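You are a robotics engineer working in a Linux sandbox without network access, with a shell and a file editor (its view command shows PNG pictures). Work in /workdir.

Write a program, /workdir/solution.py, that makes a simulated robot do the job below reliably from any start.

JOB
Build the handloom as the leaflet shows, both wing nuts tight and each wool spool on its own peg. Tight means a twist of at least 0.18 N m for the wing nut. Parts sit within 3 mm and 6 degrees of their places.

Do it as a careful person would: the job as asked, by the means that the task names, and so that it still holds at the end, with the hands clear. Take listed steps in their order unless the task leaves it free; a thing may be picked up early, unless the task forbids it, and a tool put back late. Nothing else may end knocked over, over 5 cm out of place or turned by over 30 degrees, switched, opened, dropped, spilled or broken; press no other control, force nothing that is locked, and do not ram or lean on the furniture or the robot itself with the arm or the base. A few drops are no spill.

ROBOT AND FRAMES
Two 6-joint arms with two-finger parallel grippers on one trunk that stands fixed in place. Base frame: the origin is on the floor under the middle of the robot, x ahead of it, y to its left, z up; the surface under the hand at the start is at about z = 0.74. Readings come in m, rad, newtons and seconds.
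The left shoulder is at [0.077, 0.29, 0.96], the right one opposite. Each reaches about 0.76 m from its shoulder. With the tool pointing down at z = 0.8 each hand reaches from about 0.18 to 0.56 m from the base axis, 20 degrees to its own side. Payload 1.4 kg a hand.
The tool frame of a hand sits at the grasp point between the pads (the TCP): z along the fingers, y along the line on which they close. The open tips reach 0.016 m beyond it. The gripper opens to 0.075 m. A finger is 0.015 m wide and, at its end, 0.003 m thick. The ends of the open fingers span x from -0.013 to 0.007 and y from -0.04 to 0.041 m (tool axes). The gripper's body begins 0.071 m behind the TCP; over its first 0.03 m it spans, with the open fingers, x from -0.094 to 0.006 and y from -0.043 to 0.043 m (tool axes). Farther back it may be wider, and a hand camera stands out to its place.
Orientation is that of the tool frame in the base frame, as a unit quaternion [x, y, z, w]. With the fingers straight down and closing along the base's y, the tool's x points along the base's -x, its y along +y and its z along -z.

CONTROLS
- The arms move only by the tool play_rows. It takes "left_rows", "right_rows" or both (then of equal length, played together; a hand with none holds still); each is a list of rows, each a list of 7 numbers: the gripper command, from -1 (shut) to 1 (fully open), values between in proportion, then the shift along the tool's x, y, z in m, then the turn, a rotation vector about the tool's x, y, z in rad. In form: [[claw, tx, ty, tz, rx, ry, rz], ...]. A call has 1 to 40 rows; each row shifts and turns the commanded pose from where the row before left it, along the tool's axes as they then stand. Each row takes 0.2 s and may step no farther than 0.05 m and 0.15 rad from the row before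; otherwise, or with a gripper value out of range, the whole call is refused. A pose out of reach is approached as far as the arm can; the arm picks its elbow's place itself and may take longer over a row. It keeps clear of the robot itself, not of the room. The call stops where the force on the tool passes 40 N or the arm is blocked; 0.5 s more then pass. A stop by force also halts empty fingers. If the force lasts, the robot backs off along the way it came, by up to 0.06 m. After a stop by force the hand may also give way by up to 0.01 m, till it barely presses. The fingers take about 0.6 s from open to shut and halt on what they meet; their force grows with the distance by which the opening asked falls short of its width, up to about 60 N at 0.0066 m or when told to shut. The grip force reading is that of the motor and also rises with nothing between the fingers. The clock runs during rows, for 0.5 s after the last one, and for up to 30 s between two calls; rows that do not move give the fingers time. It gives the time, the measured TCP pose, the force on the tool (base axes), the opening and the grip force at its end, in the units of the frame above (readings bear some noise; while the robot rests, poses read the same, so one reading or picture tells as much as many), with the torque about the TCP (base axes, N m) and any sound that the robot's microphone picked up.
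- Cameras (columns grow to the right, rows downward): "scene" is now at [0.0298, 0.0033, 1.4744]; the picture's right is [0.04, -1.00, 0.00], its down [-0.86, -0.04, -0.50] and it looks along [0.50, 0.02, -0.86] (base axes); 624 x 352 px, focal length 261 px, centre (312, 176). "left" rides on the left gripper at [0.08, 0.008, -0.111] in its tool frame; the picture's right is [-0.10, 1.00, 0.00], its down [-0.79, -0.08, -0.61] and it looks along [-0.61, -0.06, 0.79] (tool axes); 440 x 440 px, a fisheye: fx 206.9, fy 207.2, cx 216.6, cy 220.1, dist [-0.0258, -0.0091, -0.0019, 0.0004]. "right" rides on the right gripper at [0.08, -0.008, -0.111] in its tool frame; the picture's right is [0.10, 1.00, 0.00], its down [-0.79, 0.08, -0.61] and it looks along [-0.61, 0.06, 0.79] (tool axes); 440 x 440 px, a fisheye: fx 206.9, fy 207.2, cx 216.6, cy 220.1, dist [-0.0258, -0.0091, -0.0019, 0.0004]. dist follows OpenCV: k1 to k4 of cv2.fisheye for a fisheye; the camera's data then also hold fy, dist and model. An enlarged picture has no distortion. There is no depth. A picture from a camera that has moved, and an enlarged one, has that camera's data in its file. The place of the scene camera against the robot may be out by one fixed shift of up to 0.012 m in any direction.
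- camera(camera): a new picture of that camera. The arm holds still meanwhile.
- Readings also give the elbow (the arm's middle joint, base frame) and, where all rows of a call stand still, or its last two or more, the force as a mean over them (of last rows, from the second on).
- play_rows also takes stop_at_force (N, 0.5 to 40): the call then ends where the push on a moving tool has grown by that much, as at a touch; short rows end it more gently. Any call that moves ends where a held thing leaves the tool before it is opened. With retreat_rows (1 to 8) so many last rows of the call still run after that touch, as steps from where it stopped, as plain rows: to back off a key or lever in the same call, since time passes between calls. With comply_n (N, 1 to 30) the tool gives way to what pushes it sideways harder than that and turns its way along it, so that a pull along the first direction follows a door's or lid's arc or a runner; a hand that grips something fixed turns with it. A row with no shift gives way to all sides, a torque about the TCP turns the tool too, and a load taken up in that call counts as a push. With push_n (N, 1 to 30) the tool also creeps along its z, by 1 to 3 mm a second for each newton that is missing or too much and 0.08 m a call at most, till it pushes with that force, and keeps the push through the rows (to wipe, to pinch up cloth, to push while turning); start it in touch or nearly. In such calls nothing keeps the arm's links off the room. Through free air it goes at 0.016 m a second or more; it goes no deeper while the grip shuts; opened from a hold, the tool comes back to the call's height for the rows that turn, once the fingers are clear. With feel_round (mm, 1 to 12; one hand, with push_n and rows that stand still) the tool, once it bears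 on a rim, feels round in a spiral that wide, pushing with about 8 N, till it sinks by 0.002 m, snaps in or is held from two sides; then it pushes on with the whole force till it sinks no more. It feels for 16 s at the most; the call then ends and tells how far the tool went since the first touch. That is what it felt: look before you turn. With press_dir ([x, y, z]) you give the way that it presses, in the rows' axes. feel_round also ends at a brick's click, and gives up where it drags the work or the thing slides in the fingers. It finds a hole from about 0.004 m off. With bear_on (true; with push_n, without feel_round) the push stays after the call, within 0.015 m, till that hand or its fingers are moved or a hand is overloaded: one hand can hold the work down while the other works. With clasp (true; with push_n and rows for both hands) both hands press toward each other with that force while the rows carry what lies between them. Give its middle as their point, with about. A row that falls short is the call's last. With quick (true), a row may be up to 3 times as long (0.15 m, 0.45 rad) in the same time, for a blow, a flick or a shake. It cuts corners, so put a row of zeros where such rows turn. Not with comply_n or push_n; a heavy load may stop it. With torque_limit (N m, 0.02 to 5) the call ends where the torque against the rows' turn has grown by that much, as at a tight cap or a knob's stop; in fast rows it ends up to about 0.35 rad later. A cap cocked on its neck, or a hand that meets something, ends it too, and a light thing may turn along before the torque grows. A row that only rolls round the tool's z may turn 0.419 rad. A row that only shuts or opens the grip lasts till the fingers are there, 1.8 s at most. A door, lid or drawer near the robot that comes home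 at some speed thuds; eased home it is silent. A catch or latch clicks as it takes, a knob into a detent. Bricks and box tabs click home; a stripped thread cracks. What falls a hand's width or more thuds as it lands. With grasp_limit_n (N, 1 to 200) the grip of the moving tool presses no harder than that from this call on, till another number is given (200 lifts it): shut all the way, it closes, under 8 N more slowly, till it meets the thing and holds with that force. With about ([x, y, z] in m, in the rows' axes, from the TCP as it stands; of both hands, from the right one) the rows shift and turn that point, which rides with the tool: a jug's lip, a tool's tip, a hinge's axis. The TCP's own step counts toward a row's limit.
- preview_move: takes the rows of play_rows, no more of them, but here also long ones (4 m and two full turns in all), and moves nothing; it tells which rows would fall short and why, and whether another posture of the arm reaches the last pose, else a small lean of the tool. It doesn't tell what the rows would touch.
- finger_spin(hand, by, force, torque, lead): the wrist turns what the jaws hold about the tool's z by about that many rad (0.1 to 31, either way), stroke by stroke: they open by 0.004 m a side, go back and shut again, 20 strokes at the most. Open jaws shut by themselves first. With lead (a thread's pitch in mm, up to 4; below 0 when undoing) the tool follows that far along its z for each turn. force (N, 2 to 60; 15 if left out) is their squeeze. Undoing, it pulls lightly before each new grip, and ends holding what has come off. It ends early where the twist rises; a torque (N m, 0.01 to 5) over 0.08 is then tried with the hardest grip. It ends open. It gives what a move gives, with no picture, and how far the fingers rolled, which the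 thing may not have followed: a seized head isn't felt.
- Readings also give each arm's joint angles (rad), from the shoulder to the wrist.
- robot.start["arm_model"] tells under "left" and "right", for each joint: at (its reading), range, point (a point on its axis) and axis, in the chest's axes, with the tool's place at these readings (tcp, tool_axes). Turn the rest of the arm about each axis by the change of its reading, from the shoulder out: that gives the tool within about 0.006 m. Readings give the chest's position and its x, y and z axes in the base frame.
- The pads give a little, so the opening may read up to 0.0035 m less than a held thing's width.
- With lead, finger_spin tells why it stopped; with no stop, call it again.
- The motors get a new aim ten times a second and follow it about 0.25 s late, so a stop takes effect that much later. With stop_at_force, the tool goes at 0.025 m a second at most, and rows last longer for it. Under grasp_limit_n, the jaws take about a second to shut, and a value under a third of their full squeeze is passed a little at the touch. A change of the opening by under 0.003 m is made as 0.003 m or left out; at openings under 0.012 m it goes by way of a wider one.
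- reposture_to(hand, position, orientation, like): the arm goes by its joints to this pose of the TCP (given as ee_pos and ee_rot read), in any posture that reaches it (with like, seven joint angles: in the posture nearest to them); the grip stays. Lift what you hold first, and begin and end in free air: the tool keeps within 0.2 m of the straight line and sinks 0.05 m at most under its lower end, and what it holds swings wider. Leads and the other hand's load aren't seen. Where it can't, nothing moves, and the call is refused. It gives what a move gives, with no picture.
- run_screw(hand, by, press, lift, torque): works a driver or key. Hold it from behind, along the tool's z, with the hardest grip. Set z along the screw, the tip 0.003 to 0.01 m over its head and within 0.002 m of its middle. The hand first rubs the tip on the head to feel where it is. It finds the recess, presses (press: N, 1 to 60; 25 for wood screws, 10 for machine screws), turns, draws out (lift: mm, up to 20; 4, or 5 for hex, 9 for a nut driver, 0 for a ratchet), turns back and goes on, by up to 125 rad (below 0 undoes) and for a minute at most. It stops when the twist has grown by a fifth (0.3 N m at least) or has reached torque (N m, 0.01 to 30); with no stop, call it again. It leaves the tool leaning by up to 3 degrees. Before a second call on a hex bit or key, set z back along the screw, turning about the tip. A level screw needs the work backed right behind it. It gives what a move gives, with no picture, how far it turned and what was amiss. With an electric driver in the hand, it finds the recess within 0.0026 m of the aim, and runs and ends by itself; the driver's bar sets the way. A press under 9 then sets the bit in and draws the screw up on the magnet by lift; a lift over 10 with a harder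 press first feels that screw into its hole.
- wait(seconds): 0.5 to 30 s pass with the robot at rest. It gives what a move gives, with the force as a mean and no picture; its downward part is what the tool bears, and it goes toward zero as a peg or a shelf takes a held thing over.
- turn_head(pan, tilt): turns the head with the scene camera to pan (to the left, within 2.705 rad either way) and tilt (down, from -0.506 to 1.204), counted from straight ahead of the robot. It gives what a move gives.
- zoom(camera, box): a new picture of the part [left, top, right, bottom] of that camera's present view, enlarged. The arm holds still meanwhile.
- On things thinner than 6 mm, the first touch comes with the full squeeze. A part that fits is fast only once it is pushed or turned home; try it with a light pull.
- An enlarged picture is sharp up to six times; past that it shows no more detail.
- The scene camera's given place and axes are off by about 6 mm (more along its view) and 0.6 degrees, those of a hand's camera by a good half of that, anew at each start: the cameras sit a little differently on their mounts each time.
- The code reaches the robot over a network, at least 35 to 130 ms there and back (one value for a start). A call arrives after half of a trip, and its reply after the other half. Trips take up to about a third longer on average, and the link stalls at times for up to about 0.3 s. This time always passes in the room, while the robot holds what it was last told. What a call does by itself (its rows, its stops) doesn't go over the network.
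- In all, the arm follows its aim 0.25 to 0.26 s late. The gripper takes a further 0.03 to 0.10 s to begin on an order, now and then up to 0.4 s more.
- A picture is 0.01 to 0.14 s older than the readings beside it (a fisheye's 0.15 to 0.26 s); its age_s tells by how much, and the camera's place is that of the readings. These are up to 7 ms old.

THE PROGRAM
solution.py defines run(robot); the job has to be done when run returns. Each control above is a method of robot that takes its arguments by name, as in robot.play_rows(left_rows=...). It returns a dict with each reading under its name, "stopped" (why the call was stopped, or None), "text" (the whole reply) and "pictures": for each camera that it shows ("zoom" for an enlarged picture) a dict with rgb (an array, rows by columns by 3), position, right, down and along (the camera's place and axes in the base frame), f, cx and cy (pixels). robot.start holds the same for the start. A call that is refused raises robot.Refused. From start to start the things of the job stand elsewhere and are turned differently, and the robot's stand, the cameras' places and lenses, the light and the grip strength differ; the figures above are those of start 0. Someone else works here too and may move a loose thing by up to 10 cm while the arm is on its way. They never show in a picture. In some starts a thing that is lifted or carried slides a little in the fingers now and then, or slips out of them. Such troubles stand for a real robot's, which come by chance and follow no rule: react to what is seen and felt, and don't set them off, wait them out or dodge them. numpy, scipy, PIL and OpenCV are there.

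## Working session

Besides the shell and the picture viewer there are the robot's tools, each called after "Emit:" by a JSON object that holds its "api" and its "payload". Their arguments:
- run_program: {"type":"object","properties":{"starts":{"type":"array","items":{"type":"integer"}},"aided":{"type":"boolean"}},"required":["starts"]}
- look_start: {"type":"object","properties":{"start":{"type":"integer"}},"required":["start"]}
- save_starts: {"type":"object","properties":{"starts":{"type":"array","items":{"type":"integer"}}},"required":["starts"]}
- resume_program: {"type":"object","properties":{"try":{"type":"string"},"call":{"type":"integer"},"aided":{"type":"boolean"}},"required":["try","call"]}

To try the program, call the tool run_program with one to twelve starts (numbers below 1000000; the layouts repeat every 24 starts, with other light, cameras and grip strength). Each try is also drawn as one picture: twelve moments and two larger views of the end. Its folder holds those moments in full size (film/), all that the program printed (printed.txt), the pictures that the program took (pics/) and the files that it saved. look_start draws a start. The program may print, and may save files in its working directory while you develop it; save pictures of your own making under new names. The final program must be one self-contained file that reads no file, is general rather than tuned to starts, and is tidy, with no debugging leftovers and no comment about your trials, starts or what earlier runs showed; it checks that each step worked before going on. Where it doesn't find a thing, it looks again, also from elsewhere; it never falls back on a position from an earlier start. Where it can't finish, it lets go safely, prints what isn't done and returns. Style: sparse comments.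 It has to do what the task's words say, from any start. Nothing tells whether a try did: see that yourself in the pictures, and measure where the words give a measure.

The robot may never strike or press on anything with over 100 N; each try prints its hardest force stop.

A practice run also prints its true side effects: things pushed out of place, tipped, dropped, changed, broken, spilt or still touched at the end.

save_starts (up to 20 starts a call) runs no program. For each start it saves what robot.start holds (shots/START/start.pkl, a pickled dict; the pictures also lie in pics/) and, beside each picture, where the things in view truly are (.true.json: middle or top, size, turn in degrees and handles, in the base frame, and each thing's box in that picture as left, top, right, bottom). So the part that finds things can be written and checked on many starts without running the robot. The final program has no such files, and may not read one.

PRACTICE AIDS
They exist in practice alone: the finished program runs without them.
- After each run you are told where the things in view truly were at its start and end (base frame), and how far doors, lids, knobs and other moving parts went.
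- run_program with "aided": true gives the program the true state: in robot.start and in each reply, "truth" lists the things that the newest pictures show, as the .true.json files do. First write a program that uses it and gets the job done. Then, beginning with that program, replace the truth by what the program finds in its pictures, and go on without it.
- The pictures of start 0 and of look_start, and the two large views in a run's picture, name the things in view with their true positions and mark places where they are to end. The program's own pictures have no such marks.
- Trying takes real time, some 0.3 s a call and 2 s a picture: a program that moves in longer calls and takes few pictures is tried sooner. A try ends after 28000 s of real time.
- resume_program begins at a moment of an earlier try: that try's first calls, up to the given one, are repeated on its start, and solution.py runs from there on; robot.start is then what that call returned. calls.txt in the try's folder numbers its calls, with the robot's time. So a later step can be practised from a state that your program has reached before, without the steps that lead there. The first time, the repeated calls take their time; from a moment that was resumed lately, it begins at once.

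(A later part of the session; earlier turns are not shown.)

```bash
cd /workdir; cat src/d_arm.py src/e_plan.py
```

```text
# ---------------------------------------------------------------- the arms

JOINTS = [0, 1, 3, 4, 5, 6]
LEVEL = np.array([0, 0, np.pi / 2, 0, np.pi / 2, 0])
FRICTION = np.array([0.005, 0.011, 0.007, 0.008, 0.0055, 0.006])
LIMIT = np.array([0.14, 0.14, 0.14, 0.045, 0.14, 0.14])
FULL_GAP, THIN, EMPTY = 0.075, 0.006, 0.001
PAD = np.array([0.4, 0, 8.5]) * MM
DOWN = pose(R=np.diag([-1.0, 1.0, -1.0]))


class Chain:
    """Kinematics of one arm, with a running estimate of how the true tool lies off the joint readings."""

    def __init__(self, model, chest, shell):
        self.shell, self.bulges = shell, np.vstack([shape.corners for shape in shell]).T
        self.zero, self.points = np.array(model["at"])[JOINTS], np.array(model["point"])[JOINTS] + chest
        self.axes = np.array(model["axis"])[JOINTS]
        self.axes /= np.linalg.norm(self.axes, axis=1, keepdims=True)
        self.low, self.high = np.array(model["range"])[JOINTS].T + [LIMIT, -LIMIT]
        self.tip = pose(model["tcp"] + chest, Rotation.from_matrix(np.transpose(model["tool_axes"])).as_matrix())
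        _, tip, self.points, axes = self.unfold(LEVEL)
        self.zero, self.axes, self.tip = LEVEL, np.rint(axes), pose(tip[:3, 3], np.rint(tip[:3, :3]))
        self.points[:, 1] = self.tip[1, 3] = self.points[0, 1]
        self.shoulder = np.r_[self.points[0, :2], self.points[1, 2]]
        self.wrist = np.r_[self.points[4, :2], self.points[5, 2]]
        self.mean = np.zeros(42)
        self.cov, self.travel = np.eye(42), 0.0

    def unfold(self, q):
        """Each link's motion from the zero posture, the tool's pose, and the joints' places and axes."""
        links, points, axes = [pose(np.zeros(np.shape(q)[:-1] + (3,)))], [], []
        for j, (point, axis) in enumerate(zip(self.points, self.axes)):
            points.append(links[-1][..., :3, :3] @ point + links[-1][..., :3, 3])
            axes.append(links[-1][..., :3, :3] @ axis)
            links.append(links[-1] @ turned(axis, q[..., j] - self.zero[j], point))
        return links[1:], links[-1] @ self.tip, np.stack(points, -2), np.stack(axes, -2)

    def jacobian(self, q):
        _, T, points, axes = self.unfold(q)
        return np.concatenate([np.cross(axes, T[..., None, :3, 3] - points), axes], -1).swapaxes(-1, -2)

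    def joints(self, T):
        """The elbow-up posture for a tool pose as read, and the room in rad that it leaves to the nearest limit."""
        G = T @ inv(self.tip)
        W = G[..., :3, :3] @ self.wrist + G[..., :3, 3] - self.shoulder
        swing = np.arctan2(W[..., 1], W[..., 0])
        M = rot(np.multiply.outer(-swing, EZ)) @ G[..., :3, :3]
        dip = np.arctan2(-M[..., 2, 0], M[..., 0, 0])
        dip = wrap(dip - 1) + 1
        upper, fore = self.points[2] - self.points[1], self.points[3] - self.points[2]
        a, b, last = upper[2], np.hypot(fore[0], fore[2]), self.wrist[0] - self.points[3, 0]
        x = np.hypot(W[..., 0], W[..., 1]) - (self.points[1] - self.shoulder)[0] - last * np.cos(dip)
        z = W[..., 2] + last * np.sin(dip)
        span = np.hypot(x, z)
        lean = np.arctan2(x, z) - np.arccos(np.clip((a * a + span ** 2 - b * b) / (2 * a * span), -1, 1))
        droop = np.arctan2(a * np.cos(lean) - z, x - a * np.sin(lean)) + np.arctan2(fore[2], fore[0])
        q = LEVEL + np.stack([swing * self.axes[0, 2], lean, droop - lean, dip - droop,
                              np.arcsin(np.clip(M[..., 1, 0], -1, 1)) * self.axes[4, 2],
                              np.arctan2(-M[..., 1, 2], M[..., 1, 1]) * self.axes[5, 0]], -1)
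        room = np.minimum(q - self.low, self.high - q)
        room = np.minimum(room, room * LIMIT.max() / LIMIT).min(-1)
        return q, np.minimum(room, 18 * np.minimum(a + b - span - 0.007, self.standoff(T)))

    def standoff(self, T):
        """How far the hand, as read, stays from where the robot halts it to keep it off its own stand."""
        x, y, z = np.moveaxis(T[..., :3, :3] @ self.bulges + T[..., :3, 3:], -2, 0)
        return np.max([x - 0.167, abs(y) - 0.432, z - 0.9], 0).min(-1)

    def features(self, q):
        """The tool's pose as read, and how each unknown of the error model shifts and turns it."""
        _, T, points, axes = self.unfold(q)
        p, R = T[..., :3, 3], T[..., :3, :3]
        J = np.concatenate([np.cross(axes, p[..., None, :] - points), axes], -1).swapaxes(-1, -2)
        masses = ((1.4, (points[..., 1, :] + points[..., 2, :]) / 2, 1), (1.0, (points[..., 2, :] + points[..., 3, :]) / 2, 2),
                  (0.45, points[..., 4, :], 3), (0.4, points[..., 5, :], 4), (0.6, p + R @ [-0.04, 0, -0.1], 5))
        load = sum(9.81 * m * (np.arange(6) <= j) * (axes * np.cross(EZ, at[..., None, :] - points)).sum(-1)
                   for m, at, j in masses)
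        world, mount = np.zeros_like(J) + np.eye(6), np.zeros_like(J)
        world[..., :3, 3:] = -skew(p - [0.3, 0, 0.8])
        mount[..., :3, :3] = mount[..., 3:, 3:] = R
        by_joint = (np.full(6, 0.03), load * [0.005, 0.005, 0.005, 0.02, 0.02, 0.02], np.tanh(load / 0.05) * 0.005,
                    (q - [0.4, 0.5, 1.4, 0.8, 1.57, 0]) * 0.008)
        return T, np.concatenate([J * k[..., None, :] for k in by_joint]
                                 + [world * spread(12, 5, 0.3, 0.7), mount * spread(1, 1, 0.25, 0.25),
                                    J * 0.002 + np.diag(spread(0.3, 0.3, 0, 0))], -1)

    def tool_at(self, q):
        T, F = self.features(q)
        return moved(T, F @ self.mean)

    def solve(self, T, rounds=4):
        """Joint readings that bring the true tool to T, and their room."""
        q, room = self.joints(T)
        for _ in range(rounds):
            q, room = self.joints(moved(T, -self.features(q)[1] @ self.mean))
        return q, room

    def forget(self):
        """The last six unknowns hold only near one posture."""
        keep = np.r_[np.ones(36), np.full(6, np.exp(-0.1 - self.travel / 0.5))]
        self.travel = 0.0
        self.mean *= keep
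        self.cov = self.cov * np.outer(keep, keep) + np.diag(1 - keep ** 2 + 1e-5)

    def doubt(self, q):
        F = self.features(q)[1]
        return np.linalg.cholesky(F @ self.cov @ F.T)

    def learn(self, q, T, cov):
        """Take in that the tool was seen at T, with this covariance left."""
        read, F = self.features(q)
        before = F @ self.cov @ F.T
        gain = self.cov @ F.T @ np.linalg.inv(before)
        self.mean += gain @ (between(read, T) - F @ self.mean)
        self.cov += gain @ (cov - before) @ gain.T


class Setback(Exception):
    """A step did not go as planned."""


class Missing(Setback):
    """A part is not where it should be."""


class Arm(Chain):
    def __init__(self, robot, side):
        start = robot.start
        self.robot, self.side, self.out = robot, side, 1 if side == "left" else -1
        super().__init__(start["arm_model"][side], np.array(start["chest position"]), hand(self.out))
        self.q = np.array(start["arm_model"][side]["at"])[JOINTS]
        self.gap, self.twist = start[side + "_finger_gap"], 0.0
        self.claw, self.parked, self.toured = 1.0, False, False
        self.held = self.anchor = self.bound = None
        self.aim, self.lag, self.rising = self.unfold(self.q)[1], np.outer([-1, 1], FRICTION), np.ones(6, bool)
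        self.home = pose((0.12, 0.6 * self.out, 1.0), yaw=1.2 * self.out) @ DOWN
        self.tool = Node("tool", self.aim)
        self.eye = Node("camera", camera_pose(start["pictures"][side]), parent=self.tool)
        self.body = [Node("arm", T, shape, self.tool) for shape, T, _ in self.pieces(self.q, self.gap)]
        self.tips = self.body[:2]

    def hand_pieces(self, T, gap):
        """The hand's solids at tool poses T: shape, poses and the margin to keep round each."""
        jaws = {side: T @ pose(np.multiply.outer(side * np.minimum(gap, FULL_GAP) / 2, EY)) for side in (1, -1)}
        return ([(FINGERS[side][k], jaws[side], 3 * k * MM) for k in (0, 1) for side in jaws]
                + [(shape, T, 3 * MM) for shape in self.shell])

    def pieces(self, q, gap):
        links = [(shape, link @ pose(self.shoulder), 8 * MM) for shape, link in zip(LINKS, self.unfold(q)[0][1:])]
        return self.hand_pieces(self.tool_at(q), gap) + links

    def update(self, q):
        self.travel += norm(q - self.q)
        self.q = q
        self.tool.T = self.tool_at(q)
        for node, (_, T, _) in zip(self.body, self.pieces(q, self.gap)):
            node.T = T

    def read(self, reply):
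        self.gap, self.twist = reply[self.side + "_finger_gap"], reply[self.side + "_moment"][2]
        T = pose(reply[self.side + "_ee_pos"], Rotation.from_quat(reply[self.side + "_ee_rot"]).as_matrix())
        self.update(self.joints(T)[0])
        return reply["stopped"] or ("out of reach" if "out of reach" in reply["text"] else None)

    def go_home(self):
        turn = Rotation.from_matrix(self.home[:3, :3]).as_quat()
        self.read(self.robot.reposture_to(hand=self.side, position=self.home[:3, 3].tolist(), orientation=turn.tolist()))
        self.aim, self.parked = self.home, True

    def play(self, aims, **options):
        """Send the tool through poses, given as the arm reads them; gives the reason if it was stopped."""
        rows = []
        for T in aims:
            d = between(self.aim, T)
            n = int(max(norm(d[:3]) / 0.045, norm(d[3:]) / 0.14)) + 1
            for stop in moved(self.aim, np.linspace(0, d, n + 1)[1:]):
                step = inv(self.aim) @ stop
                shift, turn = step[:3, 3].round(4), rotvec(step[:3, :3]).round(3)
                rows.append([self.claw] + shift.tolist() + turn.tolist())
                self.aim = self.aim @ pose(shift, rot(turn))
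        for first in range(0, len(rows), 40):
            why = self.read(self.robot.play_rows(**{self.side + "_rows": rows[first:first + 40]}, **options))
            if why:
                self.aim = self.unfold(self.q)[1]
                return why
        return None

    def follow(self, path):
        """Take the joints through postures, each one's aim running ahead by the lag that its friction causes."""
        last, lead, aims = self.q, self.joints(self.aim)[0] - self.q, []
        for before, q in zip([self.q] + list(path), path):
            going = abs(q - last) > 0.0015
            self.rising = np.where(going, q > last, self.rising)
            ahead = np.where(going, np.where(self.rising, self.lag[1], self.lag[0]), lead)
            if abs(ahead - lead).max() > 0.004:
                aims.append(before + ahead)
            last, lead = np.where(going, q, last), ahead
            aims.append(q + lead)
        aims = np.clip(aims + aims[-1:] * 2, self.low - LIMIT + 0.005, self.high + LIMIT - 0.005)
        why = self.play(list(self.unfold(aims)[1]))
        if why or abs(self.q - path[-1]).max() > 0.2:
            raise Setback("the %s arm fell short: %s" % (self.side, why))
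        if self.held and self.gap < EMPTY:
            raise Setback("the %s has slipped out" % self.held.name)

    def arrive(self, path):
        """Follow a path that ends in free air, and learn the joints' lag from where they stop."""
        self.follow(path)
        miss = 0.55 * (path[-1] - self.q).clip(-0.02, 0.02)
        self.lag += np.where([~self.rising, self.rising], miss, 0.5 * miss)

    def steps(self, a, b, step):
        """Postures from a to b that move the tool by no more than a step each."""
        T = self.unfold(np.linspace(a, b, 9))[1]
        d = between(T[:-1], T[1:])
        most = max(np.linalg.norm(d[:, :3], axis=1).max() / step, np.linalg.norm(d[:, 3:], axis=1).max() / 0.1)
        return list(np.linspace(a, b, int(8 * most) + 2)[1:])

    def postures(self, poses):
        Q, room = self.solve(poses)
        if room.min() < -0.1:
            raise Setback("out of the %s arm's reach" % self.side)
        return list(Q)

    def line(self, A, B, step):
        """Postures that take the true tool straight from A to B."""
        d = between(A, B)
        n = int(max(norm(d[:3]) / step, norm(d[3:]) / min(8 * step, 0.1))) + 1
        return self.postures(moved(A, np.linspace(0, d, n + 1)[1:]))

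    def glide(self, T, step):
        self.follow(self.line(self.tool.T, T, step))

    def approach(self, T, back):
        """Come to T from `back` away with a run-up in every joint, which makes the stop repeatable."""
        start = pose(back) @ T
        Q = np.array([self.solve(start)[0]] + self.line(start, T, 0.0026))
        way = np.where(Q[-1] - Q[0] < -0.003, -1, 1)
        spare = 0.007 * np.clip(np.linspace(1, -0.6, len(Q)), 0, 1)[:, None]
        Q = Q[-1] - way * np.maximum(way * (Q[-1] - Q), spare)
        self.arrive(self.line(self.tool.T, start, 0.008)[:-1] + [Q[0]] * 2 + list(Q[1:]))

    def jaws(self, gap, rows=2, **options):
        self.claw = float(np.clip(2 * gap / FULL_GAP - 1, -1, 1))
        self.play([self.aim] * rows, **options)

    def unclamp(self, gap):
        """Stop pressing, then open the fingers."""
        self.play([self.unfold(self.q + self.lag.mean(0))[1]])
        self.jaws(gap)

    def pictures(self, *foci):
        """A view from the hand's camera, and an enlarged one round each set of points."""
        views = [View(self.robot.camera(camera=self.side)["pictures"][self.side], self.eye)]
        for focus in foci:
            uv = views[0].project(focus).clip(40, 400)
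            half = np.clip(np.ptp(uv, axis=0).max() / 2 + 10, 45, 120)
            middle = ((uv.min(0) + uv.max(0)) / 2).clip(25 + half, 415 - half)
            frame = np.r_[middle - half, middle + half].astype(int).tolist()
            views.append(View(self.robot.zoom(camera=self.side, box=frame)["pictures"]["zoom"], self.eye))
        return views


# ---------------------------------------------------------------- clearance, paths and grasps

BACK_OFF, SPARE = 0.055, 0.012


def clearances(pieces, obstacles, cap):
    """Distances, up to cap, by posture, piece and obstacle."""
    out = np.full((len(pieces[0][1]), len(pieces), len(obstacles)), cap)
    backs = inv(np.array([node.T for node in obstacles]))
    middles, halves = (np.array([getattr(node.shape, key) for node in obstacles]) for key in ("middle", "half"))
    for i, (shape, T, margin) in enumerate(pieces):
        rel = backs[:, None] @ T
        at = rel[..., :3, :3] @ shape.middle + rel[..., :3, 3] - middles[:, None]
        near = (abs(at) - abs(rel[..., :3, :3]) @ shape.half - halves[:, None]).max(-1) < cap + margin
        for j in np.flatnonzero(near.any(1)):
            for rows in np.array_split(np.flatnonzero(near[j]), near[j].sum() // 60 + 1):
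                P = shape.skin @ rel[j, rows, :3, :3].swapaxes(1, 2) + rel[j, rows, None, :3, 3]
                close = (abs(P - middles[j]) < halves[j] + cap + margin).all(-1)
                d = np.full(close.shape, cap + margin)
                d[close] = obstacles[j].shape.distance(P[close])
                out[rows, i, j] = np.minimum(d.min(1) - margin, cap)
    return out


def clearance(arm, Q, obstacles, gap=None):
    pieces = arm.pieces(Q, gap or arm.gap)
    if arm.held:
        pieces.append((arm.held.shape, arm.tool_at(Q) @ arm.held.local, 0.0))
    return np.minimum(clearances(pieces, obstacles, 0.025).min((1, 2)), arm.standoff(arm.unfold(Q)[1]) + 0.007)


def way_out(arm, q, obstacles, gap=None):
    """Postures from q straight out into air so free that the fingers can go to a new gap there."""
    ways = []
    for way in (1,) if arm.held else (0, 1):
        Q, room = arm.solve(backed(arm.tool_at(q), way, np.arange(0, 0.22, 0.005)[:, None]))
        free = [clearance(arm, Q, obstacles, g) for g in (np.linspace(arm.gap, gap, 3) if gap else [None])]
        end = np.argmax((np.min(free, 0) > 0.016) | (room < min(room[0], 0) - 0.03))
        along = free[0][:end + 1]
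        ways.append((along.min() + 0.3 * along.mean() + 0.3 * np.min(free, 0)[end], [q] + list(Q[1:end + 1])))
    return max(ways, key=lambda w: w[0])[1]


def route(arm, goal, obstacles):
    """Postures from the arm's to goal with free straight ways between them."""
    ends = np.array([arm.q, goal])
    tools = arm.tool_at(ends)
    spare = clearance(arm, ends, obstacles)

    def free(Q):
        away = np.linalg.norm(arm.tool_at(Q)[:, None, :3, 3] - tools[:, :3, 3], axis=2)
        need = np.minimum(0.02, (spare - 0.3 * abs(spare) - MM + 0.12 * away).min(1))
        return clearance(arm, Q, obstacles) > need

    rng = np.random.default_rng(0)
    ladders = np.vstack([backed(T, way, np.array([[0.04], [0.09], [0.15], [0.24]])) for T in tools for way in (0, 1)])
    for count in (0, 30, 100, 250):
        share = rng.uniform(-0.3, 1.3, (4 * count, 1)).clip(0, 1)
        T = arm.tool_at(ends[0] + share * (ends[1] - ends[0]) + rng.normal(0, count / 1000, (4 * count, 6)))
        shift = rng.normal(0, 0.02 + count / 4000, (4 * count, 3)) + rng.uniform(0, 1, (4 * count, 1)) * [-0.04, 0, 0.2]
        Q, room = arm.solve(np.vstack([ladders, pose(shift) @ T]))
        Q = np.vstack([Q[room > 0][:count + 16], arm.joints(arm.home)[0]])
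        Q = np.vstack([ends, Q[free(Q)]])
        low = np.maximum(1.02 - arm.tool_at(Q)[:, 2, 3], 0)
        length = np.linalg.norm((Q[:, None] - Q) * [1, 1, 1, 0.6, 0.5, 0.3], axis=2) + 0.08
        cost = length * (1 + (count > 0) * 8 * (low[:, None] + low))
        checked = set()
        for _ in range(60 + count):
            total, before = dijkstra(cost, indices=1, return_predecessors=True)
            if not np.isfinite(total[0]):
                break
            path = [0]
            while path[-1] != 1:
                path.append(before[path[-1]])
            for a, b in zip(path, path[1:]):
                if (a, b) not in checked and not free(np.linspace(Q[a], Q[b], int(length[a, b] / 0.025) + 2)[1:-1]).all():
                    cost[a, b] = cost[b, a] = np.inf
                    break
                checked.add((a, b))
            else:
                return Q[path]
    raise Setback("no free way for the %s arm" % arm.side)


def backed(T, way, distance):
    """Tool poses drawn back along the fingers (way 0), upward (1) or between the two."""
    d = way * EZ - (1 - way) * T[..., :3, 2]
    return pose(d / np.linalg.norm(d, axis=-1, keepdims=True) * distance) @ T


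class Grasps:
    """Tool poses in a part's frame, before and after the pads have squared it, with its width and a cost."""

    def __init__(self, shape, T, width, cost, square=None, gap=None):
        self.shape, self.T, self.width, self.cost = shape, T, width, cost
        self.square, self.gap = (T, width + SPARE) if square is None else (square, gap)

    def only(self, rows):
        return Grasps(self.shape, self.T[rows], self.width[rows], self.cost[rows], self.square[rows], self.gap[rows])

    def squared(self):
        return Grasps(self.shape, self.square, self.width, self.cost)

    def askew(self, tip, twist):
        """The same grasps with the hand tipped and twisted either way about the pads."""
        turns = [np.cross(EZ, self.T[:, :3, 1]) * a + EZ * b for a, b in itertools.product({tip, -tip}, {twist, -twist})]
        T = np.vstack([moved(self.T @ pose(PAD), np.c_[0 * turn, turn]) for turn in turns]) @ pose(-PAD)
        rest = self.width, self.cost + 10 * tip + 12 * twist ** 2, self.T, self.gap + 0.012 * max(tip, twist)
        return Grasps(self.shape, T, *(np.concatenate([x] * len(turns)) for x in rest))


def rate(arm, grasps, places, height, obstacles):
    """Costs, by place and grasp, of taking or leaving a part that goes straight up or down by height; and the ways in."""
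    tools = (places[:, None] @ grasps.T).reshape(-1, 4, 4)
    widths, gaps = np.tile(grasps.width, len(places)), np.tile(grasps.gap, len(places))

    def toll(alive, T, opening):
        cost = np.full(len(tools), np.inf)
        rows = np.flatnonzero(alive)
        if len(rows):
            Q, room = arm.solve(T[rows].reshape(-1, 4, 4), 2)
            room = room.reshape(len(rows), -1).min(1)
            Q, rows, room = Q.reshape(len(rows), -1, 6)[room > 0], rows[room > 0], room[room > 0]
        if len(rows):
            d = clearances(arm.pieces(Q.reshape(-1, 6), np.repeat(opening[rows], Q.shape[1])), obstacles, 0.012)
            d = d.reshape(len(rows), Q.shape[1], -1).min(1)
            crowd = ((1 - d / 0.012) ** 4).sum(1)
            cost[rows] = np.where(d.min(1) > 1.2 * MM, 2 * np.maximum(1 - room / 0.3, 0) ** 2 + 2 * crowd, np.inf)
        return cost

    def backing(T, way):
        return np.stack([backed(T, way, BACK_OFF * k) for k in (0, 0.3, 0.65, 1)], 1)

    def fouls(way):
        """Whether the open hand meets the part itself; one that lies is only approached along the fingers."""
        pieces = arm.hand_pieces(backing(grasps.T, way).reshape(-1, 4, 4), np.repeat(grasps.gap, 4))
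        d = clearances(pieces, [Node("part", np.eye(4), grasps.shape)], 0.002)
        return ((d.reshape(len(grasps.T), -1).min(1) < 1.2 * MM) | (way * (places[:, 2, 2, None] < 0.5) > 0)).ravel()

    rises = np.linspace(0, height, int(height / 0.02) + 2)
    alive = (tools[:, 2, 2] < -0.2) & (abs(tools[:, 2, 1]) < 0.75)
    alive &= (arm.joints(tools)[1] > -0.15) & (arm.joints(raised(tools, height))[1] > -0.15)
    alive = np.isfinite(toll(alive, tools[:, None], gaps))
    shut = toll(alive, raised(tools[:, None], rises), widths)
    ways = np.array([toll(np.isfinite(shut) & ~fouls(way), backing(tools, way), gaps) + 0.1 * way for way in (0, 1)])
    return ((shut + ways.min(0)) / 2).reshape(len(places), -1), ways.argmin(0).reshape(len(places), -1)
```

```bash
cd /workdir; cat src/f_parts.py src/g_survey.py
```

```text
# ---------------------------------------------------------------- how the parts lie, how they are held and where they go

LEANS = np.arange(-20, 66, 7.5)
STEEP = LEANS[LEANS < 45]  # at greater leans the camera sees a long part end on
WOOL = {"red": (0.60, 0.19, 0.21), "blue": (0.16, 0.27, 0.57), "cream": (0.33, 0.34, 0.33), "orange": (0.53, 0.31, 0.16)}
# Places on the tray's racks: x, y, z and heading.
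RACKS = {"post": [(49, -200, 7, 0), (121, -200, 7, 0)], "lower beam": [(123, 0, 13.7, 0)], "top beam": [(53, 0, 13.7, 0)],
         "rod": [(0, -319.5, 21, 90)]}
PITCH, NUT_SEAT = 1.25 * MM, 191.8 * MM


def grip(point, yaw, lean):
    """The tool's pose with its pads at a point (mm), headed and leaned by so many degrees."""
    return pose(np.array(point) * MM, yaw=yaw * DEG) @ turned(EY, -lean * DEG) @ DOWN @ pose(-PAD)


def low(z, lean):
    return z + 2.4 * abs(np.sin(2 * lean * DEG))


class Stance:
    """A way to lie: rolled about the part's z, then tipped over. One that is tipped only a little falls upright."""

    def __init__(self, shape, roll, tip, full=360, step=15):
        R = rot(EX * tip * DEG) @ rot(EZ * roll * DEG)
        self.T = pose(-np.r_[(R @ shape.middle)[:2], (shape.corners @ R[2]).min()], R)
        self.headings = turned(EZ, np.arange(0, full, step) * DEG) @ self.T
        self.upright = tip < 50
        self.fall = inv(self.T) @ Stance(shape, roll, 0).T if tip and self.upright else np.eye(4)


class Kind:
    """A sort of part: its symmetry about z, its stances, its grasps, and the pinches that serve when it has fallen over."""

    def __init__(self, name, count, order, stances, grasps, pinches=(), tipping=0):
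        self.name, self.count, self.shape, self.racks = name, count, SHAPES[name], RACKS.get(name, [])
        self.grasps = self.table([(grip(point, yaw, lean), width, cost) for point, yaw, lean, width, cost in grasps])
        thin = self.grasps.only(self.grasps.width < 1.5 * THIN)
        self.families = [self.grasps] + [self.grasps.askew(tip * DEG, 0) for tip in (6, 12, 18, 24)]
        self.families += [thin.askew(tip * DEG, twist * DEG) for tip in (0, 12) for twist in (20, 35, 50) if len(thin.T)]
        self.rescue = self.table([(grip(point, yaw, lean) @ pose(-back * MM * EZ), width, back) for point, yaw, width in pinches
                                  for lean in span(175, 5) for back in (0, 1.5, 3, 4.5, 6)]) if pinches else None
        self.same = yaws(order)
        if name == "rod":
            self.same = (turned(EY, span(45, 15) * DEG)[:, None] @ self.same).reshape(-1, 4, 4)
        if name == "spool":
            self.same = np.vstack([self.same, turned(EY, np.pi, self.shape.middle) @ self.same])
        self.stances = [Stance(self.shape, *stance) for stance in stances]
        sides = [roll for roll, tip, *_ in stances if tip == 90 and roll % 90 == 0]
        self.lays = self.stances[:1] + [Stance(self.shape, roll, tip) for tip in (tipping, 90) for roll in sides]

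    def table(self, rows):
        T, width, cost = (np.array(column) for column in zip(*rows))
        return Grasps(self.shape, T, width * MM, cost)


FLAT = [(0, 0, 180, 3)]
KINDS = {kind.name: kind for kind in (
    Kind("post", 2, 4, [(-90, 90, 360, 4), (0, 0, 90, 15)],
         [((0, 0, 150), 0, a, 15.7, abs(a - 25) / 100) for a in np.arange(-20, 81, 10)],
         [((0, 0, 150), 0, 15.7), ((0, 0, 120), 0, 15.7), ((0, 0, 85), 0, 21)]),
    Kind("lower beam", 1, 2, FLAT, [((0, -118, 14), 90, a, 34, (a - 45) / 10) for a in (48, 50, 52)]
         + [((0, y, low(9, a)), 90, a, 34, (y / 90) ** 2) for y in range(-90, 91, 30) for a in STEEP]),
    Kind("top beam", 1, 2, FLAT, [((0, y, low(6, a)), 90, a, 34, (y / 90) ** 2) for y in range(-75, 76, 25) for a in STEEP]),
    Kind("rod", 1, 2, FLAT, [((0, y, low(-1, a)), 90, a, 14, (y / 70) ** 2) for y in range(-60, 61, 20) for a in STEEP]),
    Kind("spool", 4, 24, [(0, 0, 1, 1), (-90, 90, 180, 10)],
         [((0, 0, z), 0, a, 37, abs(z - 30) / 40) for z in (28, 36) for a in LEANS], [((0, 0, 28), 0, 37)], 12),
    Kind("bracket", 2, 1, [(0, 0), (0, 90), (180, 90), (-90, 90), (-90, 172.4)],
         [((0, 0, low(8, a)), yaw, a, 32, 0) for yaw in (0, 180) for a in LEANS]
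         + [((-46.5, 0, low(z, a)), yaw, a, 16, z / 10) for z in (10, 13) for yaw in (0, 180) for a in LEANS]
         + [((-17, 0, low(9, a)), yaw, a, 66, 1) for yaw in (90, -90) for a in LEANS]
         + [((-46.6, 0, low(15, a)), yaw, a, 6.7, 3) for yaw in (90, -90) for a in LEANS],
         [((0, 0, 8), yaw, 32) for yaw in (0, 180)] + [((-46.5, 0, 10), yaw, 16) for yaw in (0, 180)]
         + [((-17, 0, 9), yaw, 66) for yaw in (90, -90)], 35),
    Kind("nut", 2, 2, [(0, 0, 180, 18), (0, 127), (0, 90), (-18, 90), (18, 90)],
         [((0, 0, low(7.8, a)), 0, a, 17, 0) for a in LEANS] + [((0, 0, 13.5), 90, a, 41, 1) for a in LEANS]
         + [((x, 0, 16), 0, a, 3.6, 2.5) for x in (-16, 16) for a in LEANS],
         [((0, 0, 14), yaw, 40) for yaw in (90, 72, 108)], 30))}


class Part(Node):
    def __init__(self, kind, T):
        super().__init__(kind.name, T, kind.shape)
        self.kind, self.slot, self.colour = kind, None, None
        self.refusals, self.alarms, self.doubted, self.tight = 0, 0, False, False

    def corners(self):
        return apply(self.T, self.shape.corners)

    def middle(self):
        return apply(self.T, self.shape.middle)

    def fallen(self):
        return self.kind.rescue is not None and tilt_of(self.T) > 45 * DEG

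    def leeway(self):
        """How freely a loose part may be moved to fit a picture."""
        return spread(2, 0.5, 3, 3) if tilt_of(self.T) > DEG and self.kind.name != "rod" else spread(2, 0.1, 0.1, 3)


class Slot:
    """A part's place on the base, the heights above it at which it threads on, and the points that must line up."""

    def __init__(self, name, kind, place, gates, keys=((0, 0, 0),)):
        self.name, self.kind, self.part, self.setbacks = name, KINDS[kind], None, 0
        turns = yaws(24) if kind == "nut" else self.kind.same
        self.seats = pose(np.array(place) * MM) @ turns[turns[:, 2, 2] > 0]
        self.gates, self.keys = np.array(gates) * MM, np.array(keys) * MM
        self.top = self.gates[0, 0] + 0.018
        # Tightening the nuts twists the posts in their play, and the forks carry the rod to the left.
        self.slack = np.array([2.7, 1.6 if kind == "rod" else 2.7, 2.7]) * MM
        self.lead = -0.8 * MM * EY * (kind == "rod")

    def suits(self, part):
        return part.kind is self.kind and part.slot is None and part.name in (self.kind.name, self.name)

    def done(self):
        return self.part is not None and not self.part.doubted and (self.part.tight or self.kind.name != "nut")


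def leaflet_steps():
    sides = (("right", -100), ("left", 100))
    ends = ((0, -100, 0), (0, 100, 0))
    corners = ((-8, -8, 0), (8, 8, 0))
    return ([Slot(side + " post", "post", (40, y, 6.5), [(19.5, 0.9)], corners) for side, y in sides[::-1]]
            + [Slot("lower beam", "lower beam", (40, 0, 41.3), [(163, 2.5), (134, 2), (70, 1.1)], ends)]
            + [Slot(side + " bracket", "bracket", (40, y, 111), [(93.5, 2), (64, 0.9)], corners) for side, y in sides]
            + [Slot("heddle rod", "rod", (4.3, 0, 124.4), [(13, 1.1)], ends)]
            + [Slot("top beam", "top beam", (40, 0, 175.6), [(29, 1.1)], ends)]
            + [Slot(side + " wing nut", "nut", (40, y, 200), [(4.5, 0.7)]) for side, y in sides[::-1]]
            + [Slot(colour + " spool", "spool", (-46.1, y, 25.7), [(30, 1.1)]) for colour, y in zip(WOOL, PEGS[::-1])])


# ---------------------------------------------------------------- finding things

SURE, CERTAIN = 0.63, 0.8
LEVELS = TABLE + np.array([0, 6, 13.7, 26.4, 29.5, 31.7, 35.4]) * MM


def patch(middle, x, y, step):
    return middle + grid(span(x, step), span(y, step), [0])


def align_ends(views, rod, before):
    """A rod looks alike all along: put it where both its ends show, or else as far along as it was before."""
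    rod.local = rod.local @ pose((inv(rod.local) @ before)[1, 3] * EY)
    shifts, edges = span(0.1, 0.25 * MM), np.zeros((2, 801))
    for view, (edge, end) in itertools.product(views, zip(edges, (-1, 1))):
        eye, y = apply(inv(rod.T), view.eye.p), end * rod.shape.half[1] + shifts
        rim = np.outer(y, EY) + np.outer(np.sign(end * (y - eye[1])), eye * [1, 0, 1]) * 6 * MM / np.hypot(eye[0], eye[2])
        uv, J = view.slope(apply(rod.T, rim))
        out = end * J @ rod.T[:3, 1]
        scale = np.linalg.norm(out, axis=1, keepdims=True)
        far, inner, outer = (view.sample(uv + k * out / scale) for k in (-6, -1.2, 1.2))
        step = (np.linalg.norm(outer - inner, axis=1) - np.linalg.norm(inner - far, axis=1)) / (inner.mean(1) + 40)
        wood = (far[:, 0] > 1.1 * far[:, 2]) & (far.mean(1) > outer.mean(1))
        edge += step.clip(0, 1) * wood * view.inside(uv) * (scale[:, 0] * MM > 0.5)
    both = np.sqrt(gaussian_filter1d(edges, 2).prod(0))
    Scene.note(None, "   ends %.2f" % both.max(), shifts[both.argmax()], "next %.2f" % both[abs(shifts - shifts[both.argmax()]) > 3 * MM].max())
    if both.max() > 0.2:
        rod.local = rod.local @ pose(shifts[both.argmax()] * EY)


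def refine(view, node, known):
    """Fit one thing to a view; gives how sure the match is."""
    family, before = [node] + [n for n in known if node in n.chain()[1:]], node.local
    fit([view], family, {node: spread(4, 0.01, 0.01, 6)}, known, (5, 4, 2, 1.5))
    if node.name == "rod":
        align_ends([view], node, before)
    return agreement(family)


def search(view, node, stances, spots, cover, slack=2, wood=None):
    """Try a thing in each stance at each spot, ignoring what `cover` hides; gives the likeliest poses with their scores."""
    rest = copy.copy(view)
    rest.maps = {slack: view.edge_map(slack) * (1 - cv2.dilate(silhouette(view, cover), np.ones((3, 3))))}
    cells = np.unique(np.floor(spots[:, :2] / 0.16), axis=0, return_inverse=True)[1].ravel()
    found = []
    for group in (spots[cells == k] for k in np.unique(cells)):
        steps = group - group.mean(0)
        for stance in stances:
            node.T = pose(group.mean(0)) @ stance
            score = sweep(rest, [node], node, np.c_[steps, 0 * steps], slack=slack, most=110)
            if wood is not None:
                inner = 0.8 * node.shape.skin[::len(node.shape.skin) // 40] + 0.2 * node.shape.middle
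                uv, J = view.slope(apply(node.T, inner))
                share = view.sample(uv + np.einsum("nij,kj->kni", J, steps), wood).mean((1, 2))
                score *= np.minimum(0.3 + share, 1)
            found.append((score.max(), pose(group[score.argmax()]) @ stance))
    return sorted(found, key=lambda f: -f[0])[:8]


def lean(part, sight, ground):
    """Lower a long part along a line of sight, and tip it, till it rests on the things under it."""
    inner = part.shape.skin - np.clip(part.shape.skin - part.shape.middle, -3 * MM, 3 * MM)
    P, heights = apply(part.T, part.shape.skin), TABLE + np.arange(0, 45, 0.5) * MM
    columns = (apply(part.T, inner)[:, None] * [1, 1, 0] + np.outer(heights, EZ)).reshape(-1, 3)
    filled = np.any([n.shape.distance(apply(inv(n.T), columns)) < 0 for n in ground], 0).reshape(len(P), -1)
    axis, slopes = part.T[:3, part.shape.half.argmax()], span(0.4, 0.003)
    lifts = (np.where(filled, heights + 0.25 * MM, TABLE).max(1) - P[:, 2] - np.outer(slopes, (P - P.mean(0)) @ axis)).max(1)
    part.T = pose(sight / sight[2] * lifts.min()) @ turned(np.cross(axis, EZ), slopes[lifts.argmin()], P.mean(0)) @ part.T


class Scene:
    """What stands on the table."""

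    def __init__(self):
        self.tray, self.base, self.leaflet = (Node(name, np.eye(4), SHAPES[name]) for name in ("tray", "base", "leaflet"))
        self.racks, self.floor = (Node(name, np.eye(4), SHAPES[name], self.tray) for name in ("racks", "floor"))
        self.table, self.marks = Node("table", np.eye(4), TABLETOP), [self.tray, self.racks, self.base]
        self.parts, self.ghosts, self.slots = [], [], leaflet_steps()
        self.white, self.surveys = np.ones(3), 0

    def loose(self):
        return [part for part in self.parts if part.parent is None]

    def nearest_seat(self, part, slot):
        return slot.seats[np.linalg.norm(between(self.base.T @ slot.seats, part.T[None])[:, 3:], axis=1).argmin()]

    def offset(self, part, seat, keys):
        """How far the part's key points are from where they would be in a seat: sideways and upward."""
        d = apply(part.T, keys) - apply(self.base.T @ seat, keys)
        return np.linalg.norm(d[:, :2], axis=1).max(), d[:, 2].max()

    def seat(self, part, slot):
        part.T = self.base.T @ self.nearest_seat(part, slot)
        part.ride(self.base)
        part.slot, slot.part = slot, part

    def lose(self, part):
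        self.parts.remove(part)
        if part.slot:
            part.slot.part = None

    def rule_out(self, part):
        """Note that a close look did not bear out a loose part's pose."""
        self.ghosts.append((part.kind, part.middle(), part.T[2, 2]))
        self.lose(part)

    def locate(self, view, node, spots, turn, step, known):
        """Keep a large thing where it still matches, else search for it."""
        was, things = node.T, known + self.marks + self.parts
        found = [(refine(view, node, things) + 0.03 if node.p.any() else 0, node.T)]
        if found[0][0] < 0.7:
            for _, node.T in search(view, node, turned(EZ, span(turn, step) * DEG), spots, known, 4):
                found.append((refine(view, node, things), node.T))
        sure, T = max(found, key=lambda f: f[0])
        self.note("   locate", node.name, "%.2f %.2f" % (found[0][0], sure), between(was, T)[:2], "%.1f" % (between(was, T)[5] / DEG))
        node.T = T if sure > 0.3 and norm(between(was, T) * [1, 1, 1, 0, 0, 0.15]) > 4 * MM else was
        if sure < 0.3:
            raise Setback("the %s is not to be seen" % node.name)

    def settle(self, view, part, known):
        """Slide a part along the line of sight onto the lowest surface where it has room; a long one may lean."""
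        T, P = part.T, apply(part.T, part.shape.skin)
        middle, bottom = P.mean(0), part.corners()[:, 2].min()
        sole = ((0.7 * P + 0.3 * middle) * [1, 1, 0] + (bottom + 2.5 * MM) * EZ)[P[:, 2] < P[:, 2].min() + 1.5 * MM]
        sight, ground = middle - view.eye.p, [self.floor, self.racks, self.base] + [n for n in self.loose() if "beam" in n.name]
        if part.shape.radius > 0.09 and abs(T[2, part.shape.half.argmax()]) < 0.5:
            for _ in range(4):
                lean(part, sight, ground + [self.tray] + [n for n in self.loose() if n.name == "rod"])
                refine(view, part, known)
            return
        for level in LEVELS:
            shift = sight * (level - bottom) / sight[2]
            part.T = pose(shift) @ T
            if all(n.shape.distance(apply(inv(n.T), sole + shift)).min() > 0 for n in ground):
                break

    def guesses(self, view, part, known):
        """Batches of scored poses to try: in the racks, then in each stance on the table and on top of the low things."""
        yield [(0.6, self.tray.T @ pose(np.array(place) * MM, yaw=yaw * DEG)) for *place, yaw in part.kind.racks]
        rgb = cv2.blur(view.rgb, (3, 3)) / self.white
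        warm = np.clip(((rgb[..., 0] - rgb[..., 2]) / (rgb.sum(2) + 0.1) - 0.02) / 0.04, 0, 1).astype(np.float32)
        wood = None if part.kind.name == "spool" else warm * (1 - silhouette(view, known))
        level = apply(self.tray.T, patch([0.1, 0, FLOOR - TABLE], 0.315, 0.6, 0.003))
        uv = view.project(level + 0.02 * EZ)
        level = level[view.inside(uv) & (wood is None or view.sample(uv, cv2.blur(wood, (41, 41)))[:, 0] > 0.05)]
        above = np.vstack([apply(self.base.T, patch([0, 0, 0.0257], 0.075, 0.135, 0.003)),
                           apply(self.tray.T, patch([0.08, -0.04, 0.0317], 0.075, 0.18, 0.003))])
        tall = [n for n in known if n not in self.marks and not (n in self.loose() and "beam" in n.name)]
        for stance in part.kind.stances:
            if self.surveys > 1 or stance.upright:
                yield search(view, part, stance.headings, level, known, wood=wood)
                yield search(view, part, stance.headings, above[view.inside(view.project(above))], tall)

    def find(self, view, kind, hands):
        """Look for one more part of a kind."""
        part, known = Part(kind, np.eye(4)), hands + self.marks + self.parts + [self.leaflet]
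        best, where = 0.0, None
        for lying, batch in enumerate(self.guesses(view, part, known)):
            for score, part.T in batch:
                if score > 0.3 and refine(view, part, known) > 0.3:
                    if lying:
                        self.settle(view, part, known)
                    sure = (3 * refine(view, part, known) + score) / 4
                    sure -= 0.1 * sum(k is kind and norm(p - part.middle()) < 6 * MM and abs(up - part.T[2, 2]) < 0.3
                                      for k, p, up in self.ghosts)
                    core = apply(part.T, 0.7 * part.shape.skin + 0.3 * part.shape.middle)
                    if sure > best and all((n.shape.distance(apply(inv(n.T), core)) < 0).mean() < 0.1 for n in self.parts):
                        best, where = sure, part.T
            if best > (SURE if self.surveys < 2 or not lying else CERTAIN):
                break
        self.note("   find", kind.name, "%.2f" % best, where if where is None else (apply(where, part.shape.middle) * 1e3).round().tolist() + [round(tilt_of(where) / DEG)])
        if best > SURE:
            part.T = where
            self.parts.append(part)
        return best > SURE

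    def find_missing(self, view, hands):
        for kind in KINDS.values():
            while sum(part.kind is kind for part in self.parts) < kind.count and self.find(view, kind, hands):
                if kind.name == "spool":
                    self.parts[-1].colour = self.colour(view, self.parts[-1])
        spools = [part for part in self.parts if part.kind.name == "spool"]
        if spools:
            apart = [[norm(spool.colour - wool) for wool in WOOL.values()] for spool in spools]
            for i, k in zip(*linear_sum_assignment(apart)):
                spools[i].name = list(WOOL)[k] + " spool"

    def colour(self, view, spool):
        P = spool.shape.skin[abs(spool.shape.skin[:, 2] - 0.025) < 0.012]
        eye = apply(inv(spool.T), view.eye.p)
        P = apply(spool.T, P[P[:, :2] @ eye[:2] > 0.011 * norm(eye[:2])])
        rgb = np.median(view.sample(view.project(P)), axis=0) / self.white
        return rgb / rgb.sum()

    def update(self, view, hands):
        """Bring the model up to date from a view of the whole table."""
        first, self.surveys = not self.leaflet.p.any(), self.surveys + 1
        if not first:
            things = self.marks + [part for part in self.parts if part not in hands]
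            fit([view], things, {view.eye.parent: spread(5, 8, 0.5, 0.3)}, things + hands, (6, 4, 2, 1.5))
        self.locate(view, self.tray, patch([0.46, -0.03, TABLE], 0.16, 0.2, 0.004), 6, 1, hands)
        middle = apply(self.tray.T, [-0.075, 0, FLOOR - TABLE])
        self.locate(view, self.base, patch(middle, 0.11, 0.11, 0.004), 42, 3, hands + [self.tray])
        if first:
            flat = spread(9, 0.01, 0.01, 1)
            fit([view], self.marks, {view.eye.parent: spread(0.1, 8, 0.6, 0.01), self.tray: flat, self.base: flat}, self.marks)
            self.locate(view, self.leaflet, patch(apply(self.tray.T, [0.22, 0, 0]), 0.08, 0.1, 0.004), 20, 2, self.marks)
            beside = apply(self.tray.T, grid(span(0.15, 0.01), [-0.42, 0.42], [0]))
            self.white = np.median(view.sample(view.project(beside)), axis=0)
        for part in [part for part in self.parts if part.parent in (None, self.base)]:
            was = part.T
            refine(view, part, hands + self.marks + self.parts)
            amiss = part.points > 15 and part.match < 0.5
            self.note("   check", part.name, "%.2f %d" % (part.match, part.points), part.p - was[:3, 3])
            if part.slot:
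                part.doubted, part.T = part.doubted or amiss or norm(part.p - was[:3, 3]) > 6 * MM, was
            elif amiss:
                self.lose(part)
        self.find_missing(view, hands)
```

```bash
cd /workdir; cat src/h_cell.py
```

```text
# ---------------------------------------------------------------- the workplace, as the robot sees it

class Cell(Scene):
    def __init__(self, robot):
        super().__init__()
        self.robot, self.head, self.overview, self.stale = robot, None, None, True
        self.rng = np.random.default_rng(0)
        self.arms = [Arm(robot, side) for side in ("left", "right")]
        self.room = [Node("stand", np.eye(4), STAND), self.table, self.floor, self.leaflet]

    def other(self, arm):
        return self.arms[arm is self.arms[0]]

    def obstacles(self, *but):
        return [n for n in self.room + self.marks + self.parts if n not in but]

    def hands(self):
        return [arm.held for arm in self.arms if arm.held] + self.arms[0].body + self.arms[1].body

    def blockers(self):
        return self.marks + self.parts + self.arms[0].body + self.arms[1].body

    def enlarged(self, frame):
        return View(self.robot.zoom(camera="scene", box=frame)["pictures"]["zoom"], self.head)

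    def survey(self):
        """With both arms out of the way, go over the table with the head's camera."""
        for arm in self.arms:
            self.park(arm)
        picture = self.robot.camera(camera="scene")["pictures"]["scene"]
        self.head = self.head or Node("head", camera_pose(picture))
        self.overview = View(picture, self.head)
        tiles = [self.enlarged([left, top, left + 208, top + 117]) for left in (0, 208, 416) for top in (70, 187)]
        view = overhead([self.overview] + tiles, np.array([0.15, -0.74]), np.array([0.9, 0.66]))
        self.update(view, self.hands())
        self.stale = False
        return view

    def watch(self, part):
        """A view of the loom and a part from the head, in which the base is followed if it has been shoved."""
        P = apply(self.base.T, box(-75, 75, -135, 135, 0, 200) * MM)
        uv = self.overview.project(np.vstack([P, part.corners()]) if part else P)
        view = self.enlarged(np.clip([uv.min(0) - 6, uv.max(0) + 6], 0, self.overview.size).astype(int).ravel().tolist())
        self.locate(view, self.base, patch(self.base.p, 0.04, 0.04, 0.004), 42, 3, self.hands() + [self.tray])
        return view

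    def calibrate(self, arm):
        """Find how the camera sits on the hand, from its view of the fingers."""
        basis = np.diag(spread(2.5, 2.5, 0.4, 0.4))
        for gap in (0.06, 0.016):
            arm.jaws(gap, rows=4)
            views = arm.pictures(np.vstack([apply(n.T, n.shape.corners[:16]) for n in arm.tips]))
            if gap > 0.05:
                steps = grid(span(7, 0.7), span(7, 0.7), span(9, 3), [0], [0], [0]) @ freedom(arm.eye.T, arm.eye, 1).T
                arm.eye.T = moved(arm.eye.T, steps[sweep(views[0], arm.tips, arm.eye, steps, arm.body[:4], 1).argmax()])
            cov = fit(views, arm.tips, {arm.eye: basis}, arm.body[:4], (4, 3, 2, 1.5))[arm.eye]
            basis = np.linalg.cholesky(4 * cov)

    def aim_hand(self, arm, view, things, doubt):
        """Turn the hand's pose about its camera till the things are near where the view shows them."""
        blur = (norm(doubt[3:]) + norm(doubt[:3]) / 0.25) / DEG
        for wide in (min(2 * blur, 9) * (blur > 1), 9):
            steps = grid([0], [0], [0], span(wide, 0.4), span(wide, 0.4), span(0.7 * wide, 1.5)) @ freedom(arm.eye.T, arm.eye, 1).T
            best = steps[sweep(view, things, arm.tool, steps, self.blockers(), 2, arm.eye.p).argmax()]
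            arm.tool.T = turned(best[3:], 1, arm.eye.p) @ arm.tool.T
            fit([view], things, {arm.tool: doubt}, self.blockers(), (5, 3), {n: MM for n in things})
            if agreement(things) > 0.5:
                break
            arm.update(arm.q)

    def look(self, arm, foci=(), target=None, leeway=None, wary=False):
        """Fix the hand's pose against the things in view, along with that of the loose parts, a target and a held part.

        The head's camera helps with a long part off the table, and when wary of a shoved base.
        """
        views, part = arm.pictures(*foci), arm.held or target
        rod = part and part.kind.name == "rod"
        long = rod or (part and part.parent and part.shape.radius > 0.11)
        if long or wary:
            views.append(self.watch(part if long else None))
        things = [n for n in self.marks + self.parts if n is not arm.held]
        loom = [n for n in things if self.base in n.chain()]
        before, anchor = {n: n.local for n in self.marks + self.parts + [self.head]}, arm.anchor
        arm.forget()
        free = {part: part.leeway() for part in self.loose()}
        free.update({arm.tool: arm.doubt(arm.q), self.head: spread(1.5, 1.5, 0.15, 0.15),
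                     self.base: spread(2.5, 0.05, 0.05, 1.5) if wary else spread(0.5, 0.05, 0.05, 0.3)})
        if leeway is not None:
            free[target] = leeway
        self.aim_hand(arm, views[0], things, free[arm.tool])
        trust = {n: 0.5 * MM for n in things if n not in free}
        for thorough in (False, True):
            if arm.held:
                free[arm.held] = self.regrip(arm, views, thorough)
            if target:
                self.pick_out(target, views, thorough)
            cov = fit(views, self.marks + self.parts, free, self.blockers(), (4, 3, 2, 1.5), trust)
            if not (part and part.points > 25 and part.match < 0.7):
                break
        if rod:
            align_ends(views, part, before[part])
            arm.anchor = arm.held and part.local
        again = not wary and self.base.points > 40 and agreement(loom) < 0.6
        fair = agreement(things) > 0.4 and not again
        self.note("   loom %.2f" % agreement(loom), "again" * bool(again))
        for node in before:
            if not fair or (node in free and node.match < (0.45 if node in (part, self.base) else 0.7)):
                node.local = before[node]
        if fair:
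            arm.learn(arm.q, arm.tool.T, cov[arm.tool])
        arm.update(arm.q)
        amiss = part and part.points > 25 and part.match < (0.45 if part.parent else 0.62)
        if amiss or not fair:
            arm.anchor = anchor
        if again:
            return self.look(arm, foci, target, leeway, True)
        if not fair:
            raise Setback("the %s camera does not show what it should" % arm.side)
        if self.base.points > 60 and self.base.match < 0.3:
            raise Setback("the base is not where it was")
        for other in self.loose():
            if other.points > 40 and other.match < 0.3 and norm(other.p - arm.tool.p) < 0.25 and other.alarms < 2:
                self.stale, other.alarms = True, other.alarms + 1
        if arm.held:
            arm.held.doubted = amiss
        elif amiss:
            if not target.slot:
                self.rule_out(target)
                self.find_missing(overhead(views, target.p[:2] - 0.16, target.p[:2] + 0.16), arm.body[:4])
            raise Missing("the %s is not where it was" % target.name)
        return views

    def pick_out(self, part, views, thorough):
        """Find a nut's heading on its stud; if need be, a part that hangs above its seat, or a loose one that lies a little off."""
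        blockers = self.blockers()
        if part.slot and part.kind.name == "nut":
            hunt(views, part, part.T @ yaws(30)[:15], np.eye(4), grid([0], [0], span(1 + 8 * thorough, 1), [0], [0], [0]), blockers)
        elif part.slot and thorough:
            poses = raised(part.T, np.arange(0, part.slot.top, 0.01))
            hunt(views, part, poses, np.eye(4), grid([0], [0], span(5, 1), [0], [0], [0]), blockers)
        elif thorough:
            poses = turned(EZ, span(12, 4) * DEG, part.p) @ part.T
            hunt(views, part, poses, np.eye(4), grid(span(24, 1.2), span(24, 1.2), [0], [0], [0], [0]), blockers, 0.002)

    def regrip(self, arm, views, thorough):
        """Find whether the held part has slid or swung between the pads; gives its remaining freedom."""
        part, pads = arm.held, arm.tool.T @ pose(PAD)
        part.local = arm.anchor
        reach = np.linalg.norm(part.corners() - pads[:3, 3], axis=1).max()
        slide, swing = (12, 40) if thorough else (3, 10 * (reach > 0.2))
        poses = turned(pads[:3, 1], span(swing, 10) * DEG, pads[:3, 3]) @ part.T
        tries = grid(span(slide, 1), [0], span(slide, 1), [0], span(6, min(0.05 / reach, 1.4)), [0])
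        hunt(views, part, poses, pads, tries, self.blockers(), 0.4 / np.clip(part.points, 5, 100))
        arm.anchor = part.local
        return freedom(pads, part, [0.8, 0.5, 0.8, 0.7, 1.5, 0.7])

    def withdraw(self, arm, gap=None):
        path = way_out(arm, arm.q, self.obstacles(arm.held), gap)
        if len(path) > 1:
            arm.follow(path[1:])

    def travel(self, arm, T, gap=None):
        """Take the tool to T by a free way, slowly where things are near, and with a new gap if one is given."""
        self.park(self.other(arm))
        self.withdraw(arm, gap)
        if gap:
            arm.jaws(gap)
        obstacles = self.obstacles(arm.held) + self.other(arm).body
        way_in = way_out(arm, arm.postures(T[None])[0], obstacles)[::-1]
        way = route(arm, way_in[0], obstacles)
        Q = np.array([arm.q] + [q for a, b in zip(way, way[1:]) for q in arm.steps(a, b, 0.03)])
        near = clearance(arm, Q, obstacles) < 0.024
        path = [q for k in range(1, len(Q)) for q in np.linspace(Q[k - 1], Q[k], 4 if near[k - 1:k + 1].any() else 2)[1:]]
        arm.lag, arm.parked = (arm.lag + np.outer([-1, 1], FRICTION)) / 2, False
        arm.follow(path + way_in[1:])

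    def park(self, arm):
        if not arm.parked:
            self.travel(arm, arm.tool_at(arm.joints(arm.home)[0]))
            arm.go_home()

    def tour(self, arm):
        """Learn the arm's errors from a few places high over the tray."""
        self.calibrate(arm)
        for x, y, z, yaw, lean in ((0.30, 0.3, 1.03, -10, 5), (0.40, 0.12, 1.06, -50, 25), (0.36, 0.30, 1.01, -70, 20)):
            T = pose((x, self.base.p[1] + y * arm.out, z)) @ grip((0, 0, 0), yaw * arm.out, lean)
            if arm.solve(T)[1] > 0:
                self.travel(arm, T)
                self.look(arm, wary=True)
        arm.toured = True

    def lookouts(self, arm, target, distance, *see_through):
        """Free tool poses from which the hand's camera has a clear view of a point, the squarest and steepest first."""
        R = np.array([grip((0, 0, 0), *turn) for turn in sorted(grid(span(150, 15), np.arange(-10, 66, 15)), key=norm)])
        sight = R[:, :3, :3] @ [-0.3, 0, 0.95]
        T = pose(target - distance * sight - R[:, :3, :3] @ arm.eye.local[:3, 3], R[:, :3, :3])
        Q, room = arm.solve(T)
        keep = np.flatnonzero(room > 0.15)
        if len(keep):
            keep = keep[clearance(arm, Q[keep], self.obstacles()) > 0.02]
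        for node in self.obstacles(*see_through):
            here = apply(inv(node.T), target)
            if node.shape.distance(here[None]) > 0:
                keep = keep[~node.shape.hides(here, apply(inv(node.T), target - distance * sight[keep]))]
        return T[keep]

    def scout(self, wanted):
        """Go over the table with the hands' cameras till wanted() finds something."""
        for x, y in itertools.product((0.22, 0.05, -0.12), (-0.3, 0.3, -0.1, 0.1)):
            spot, arm = apply(self.tray.T, [x, y, 0.04]), self.arms[y < 0]
            for T in self.lookouts(arm, spot, 0.3)[:1]:
                self.travel(arm, T)
                view = overhead(self.look(arm), spot[:2] - 0.16, spot[:2] + 0.16)
                self.find_missing(view, arm.body[:4])
            if wanted():
                return
```

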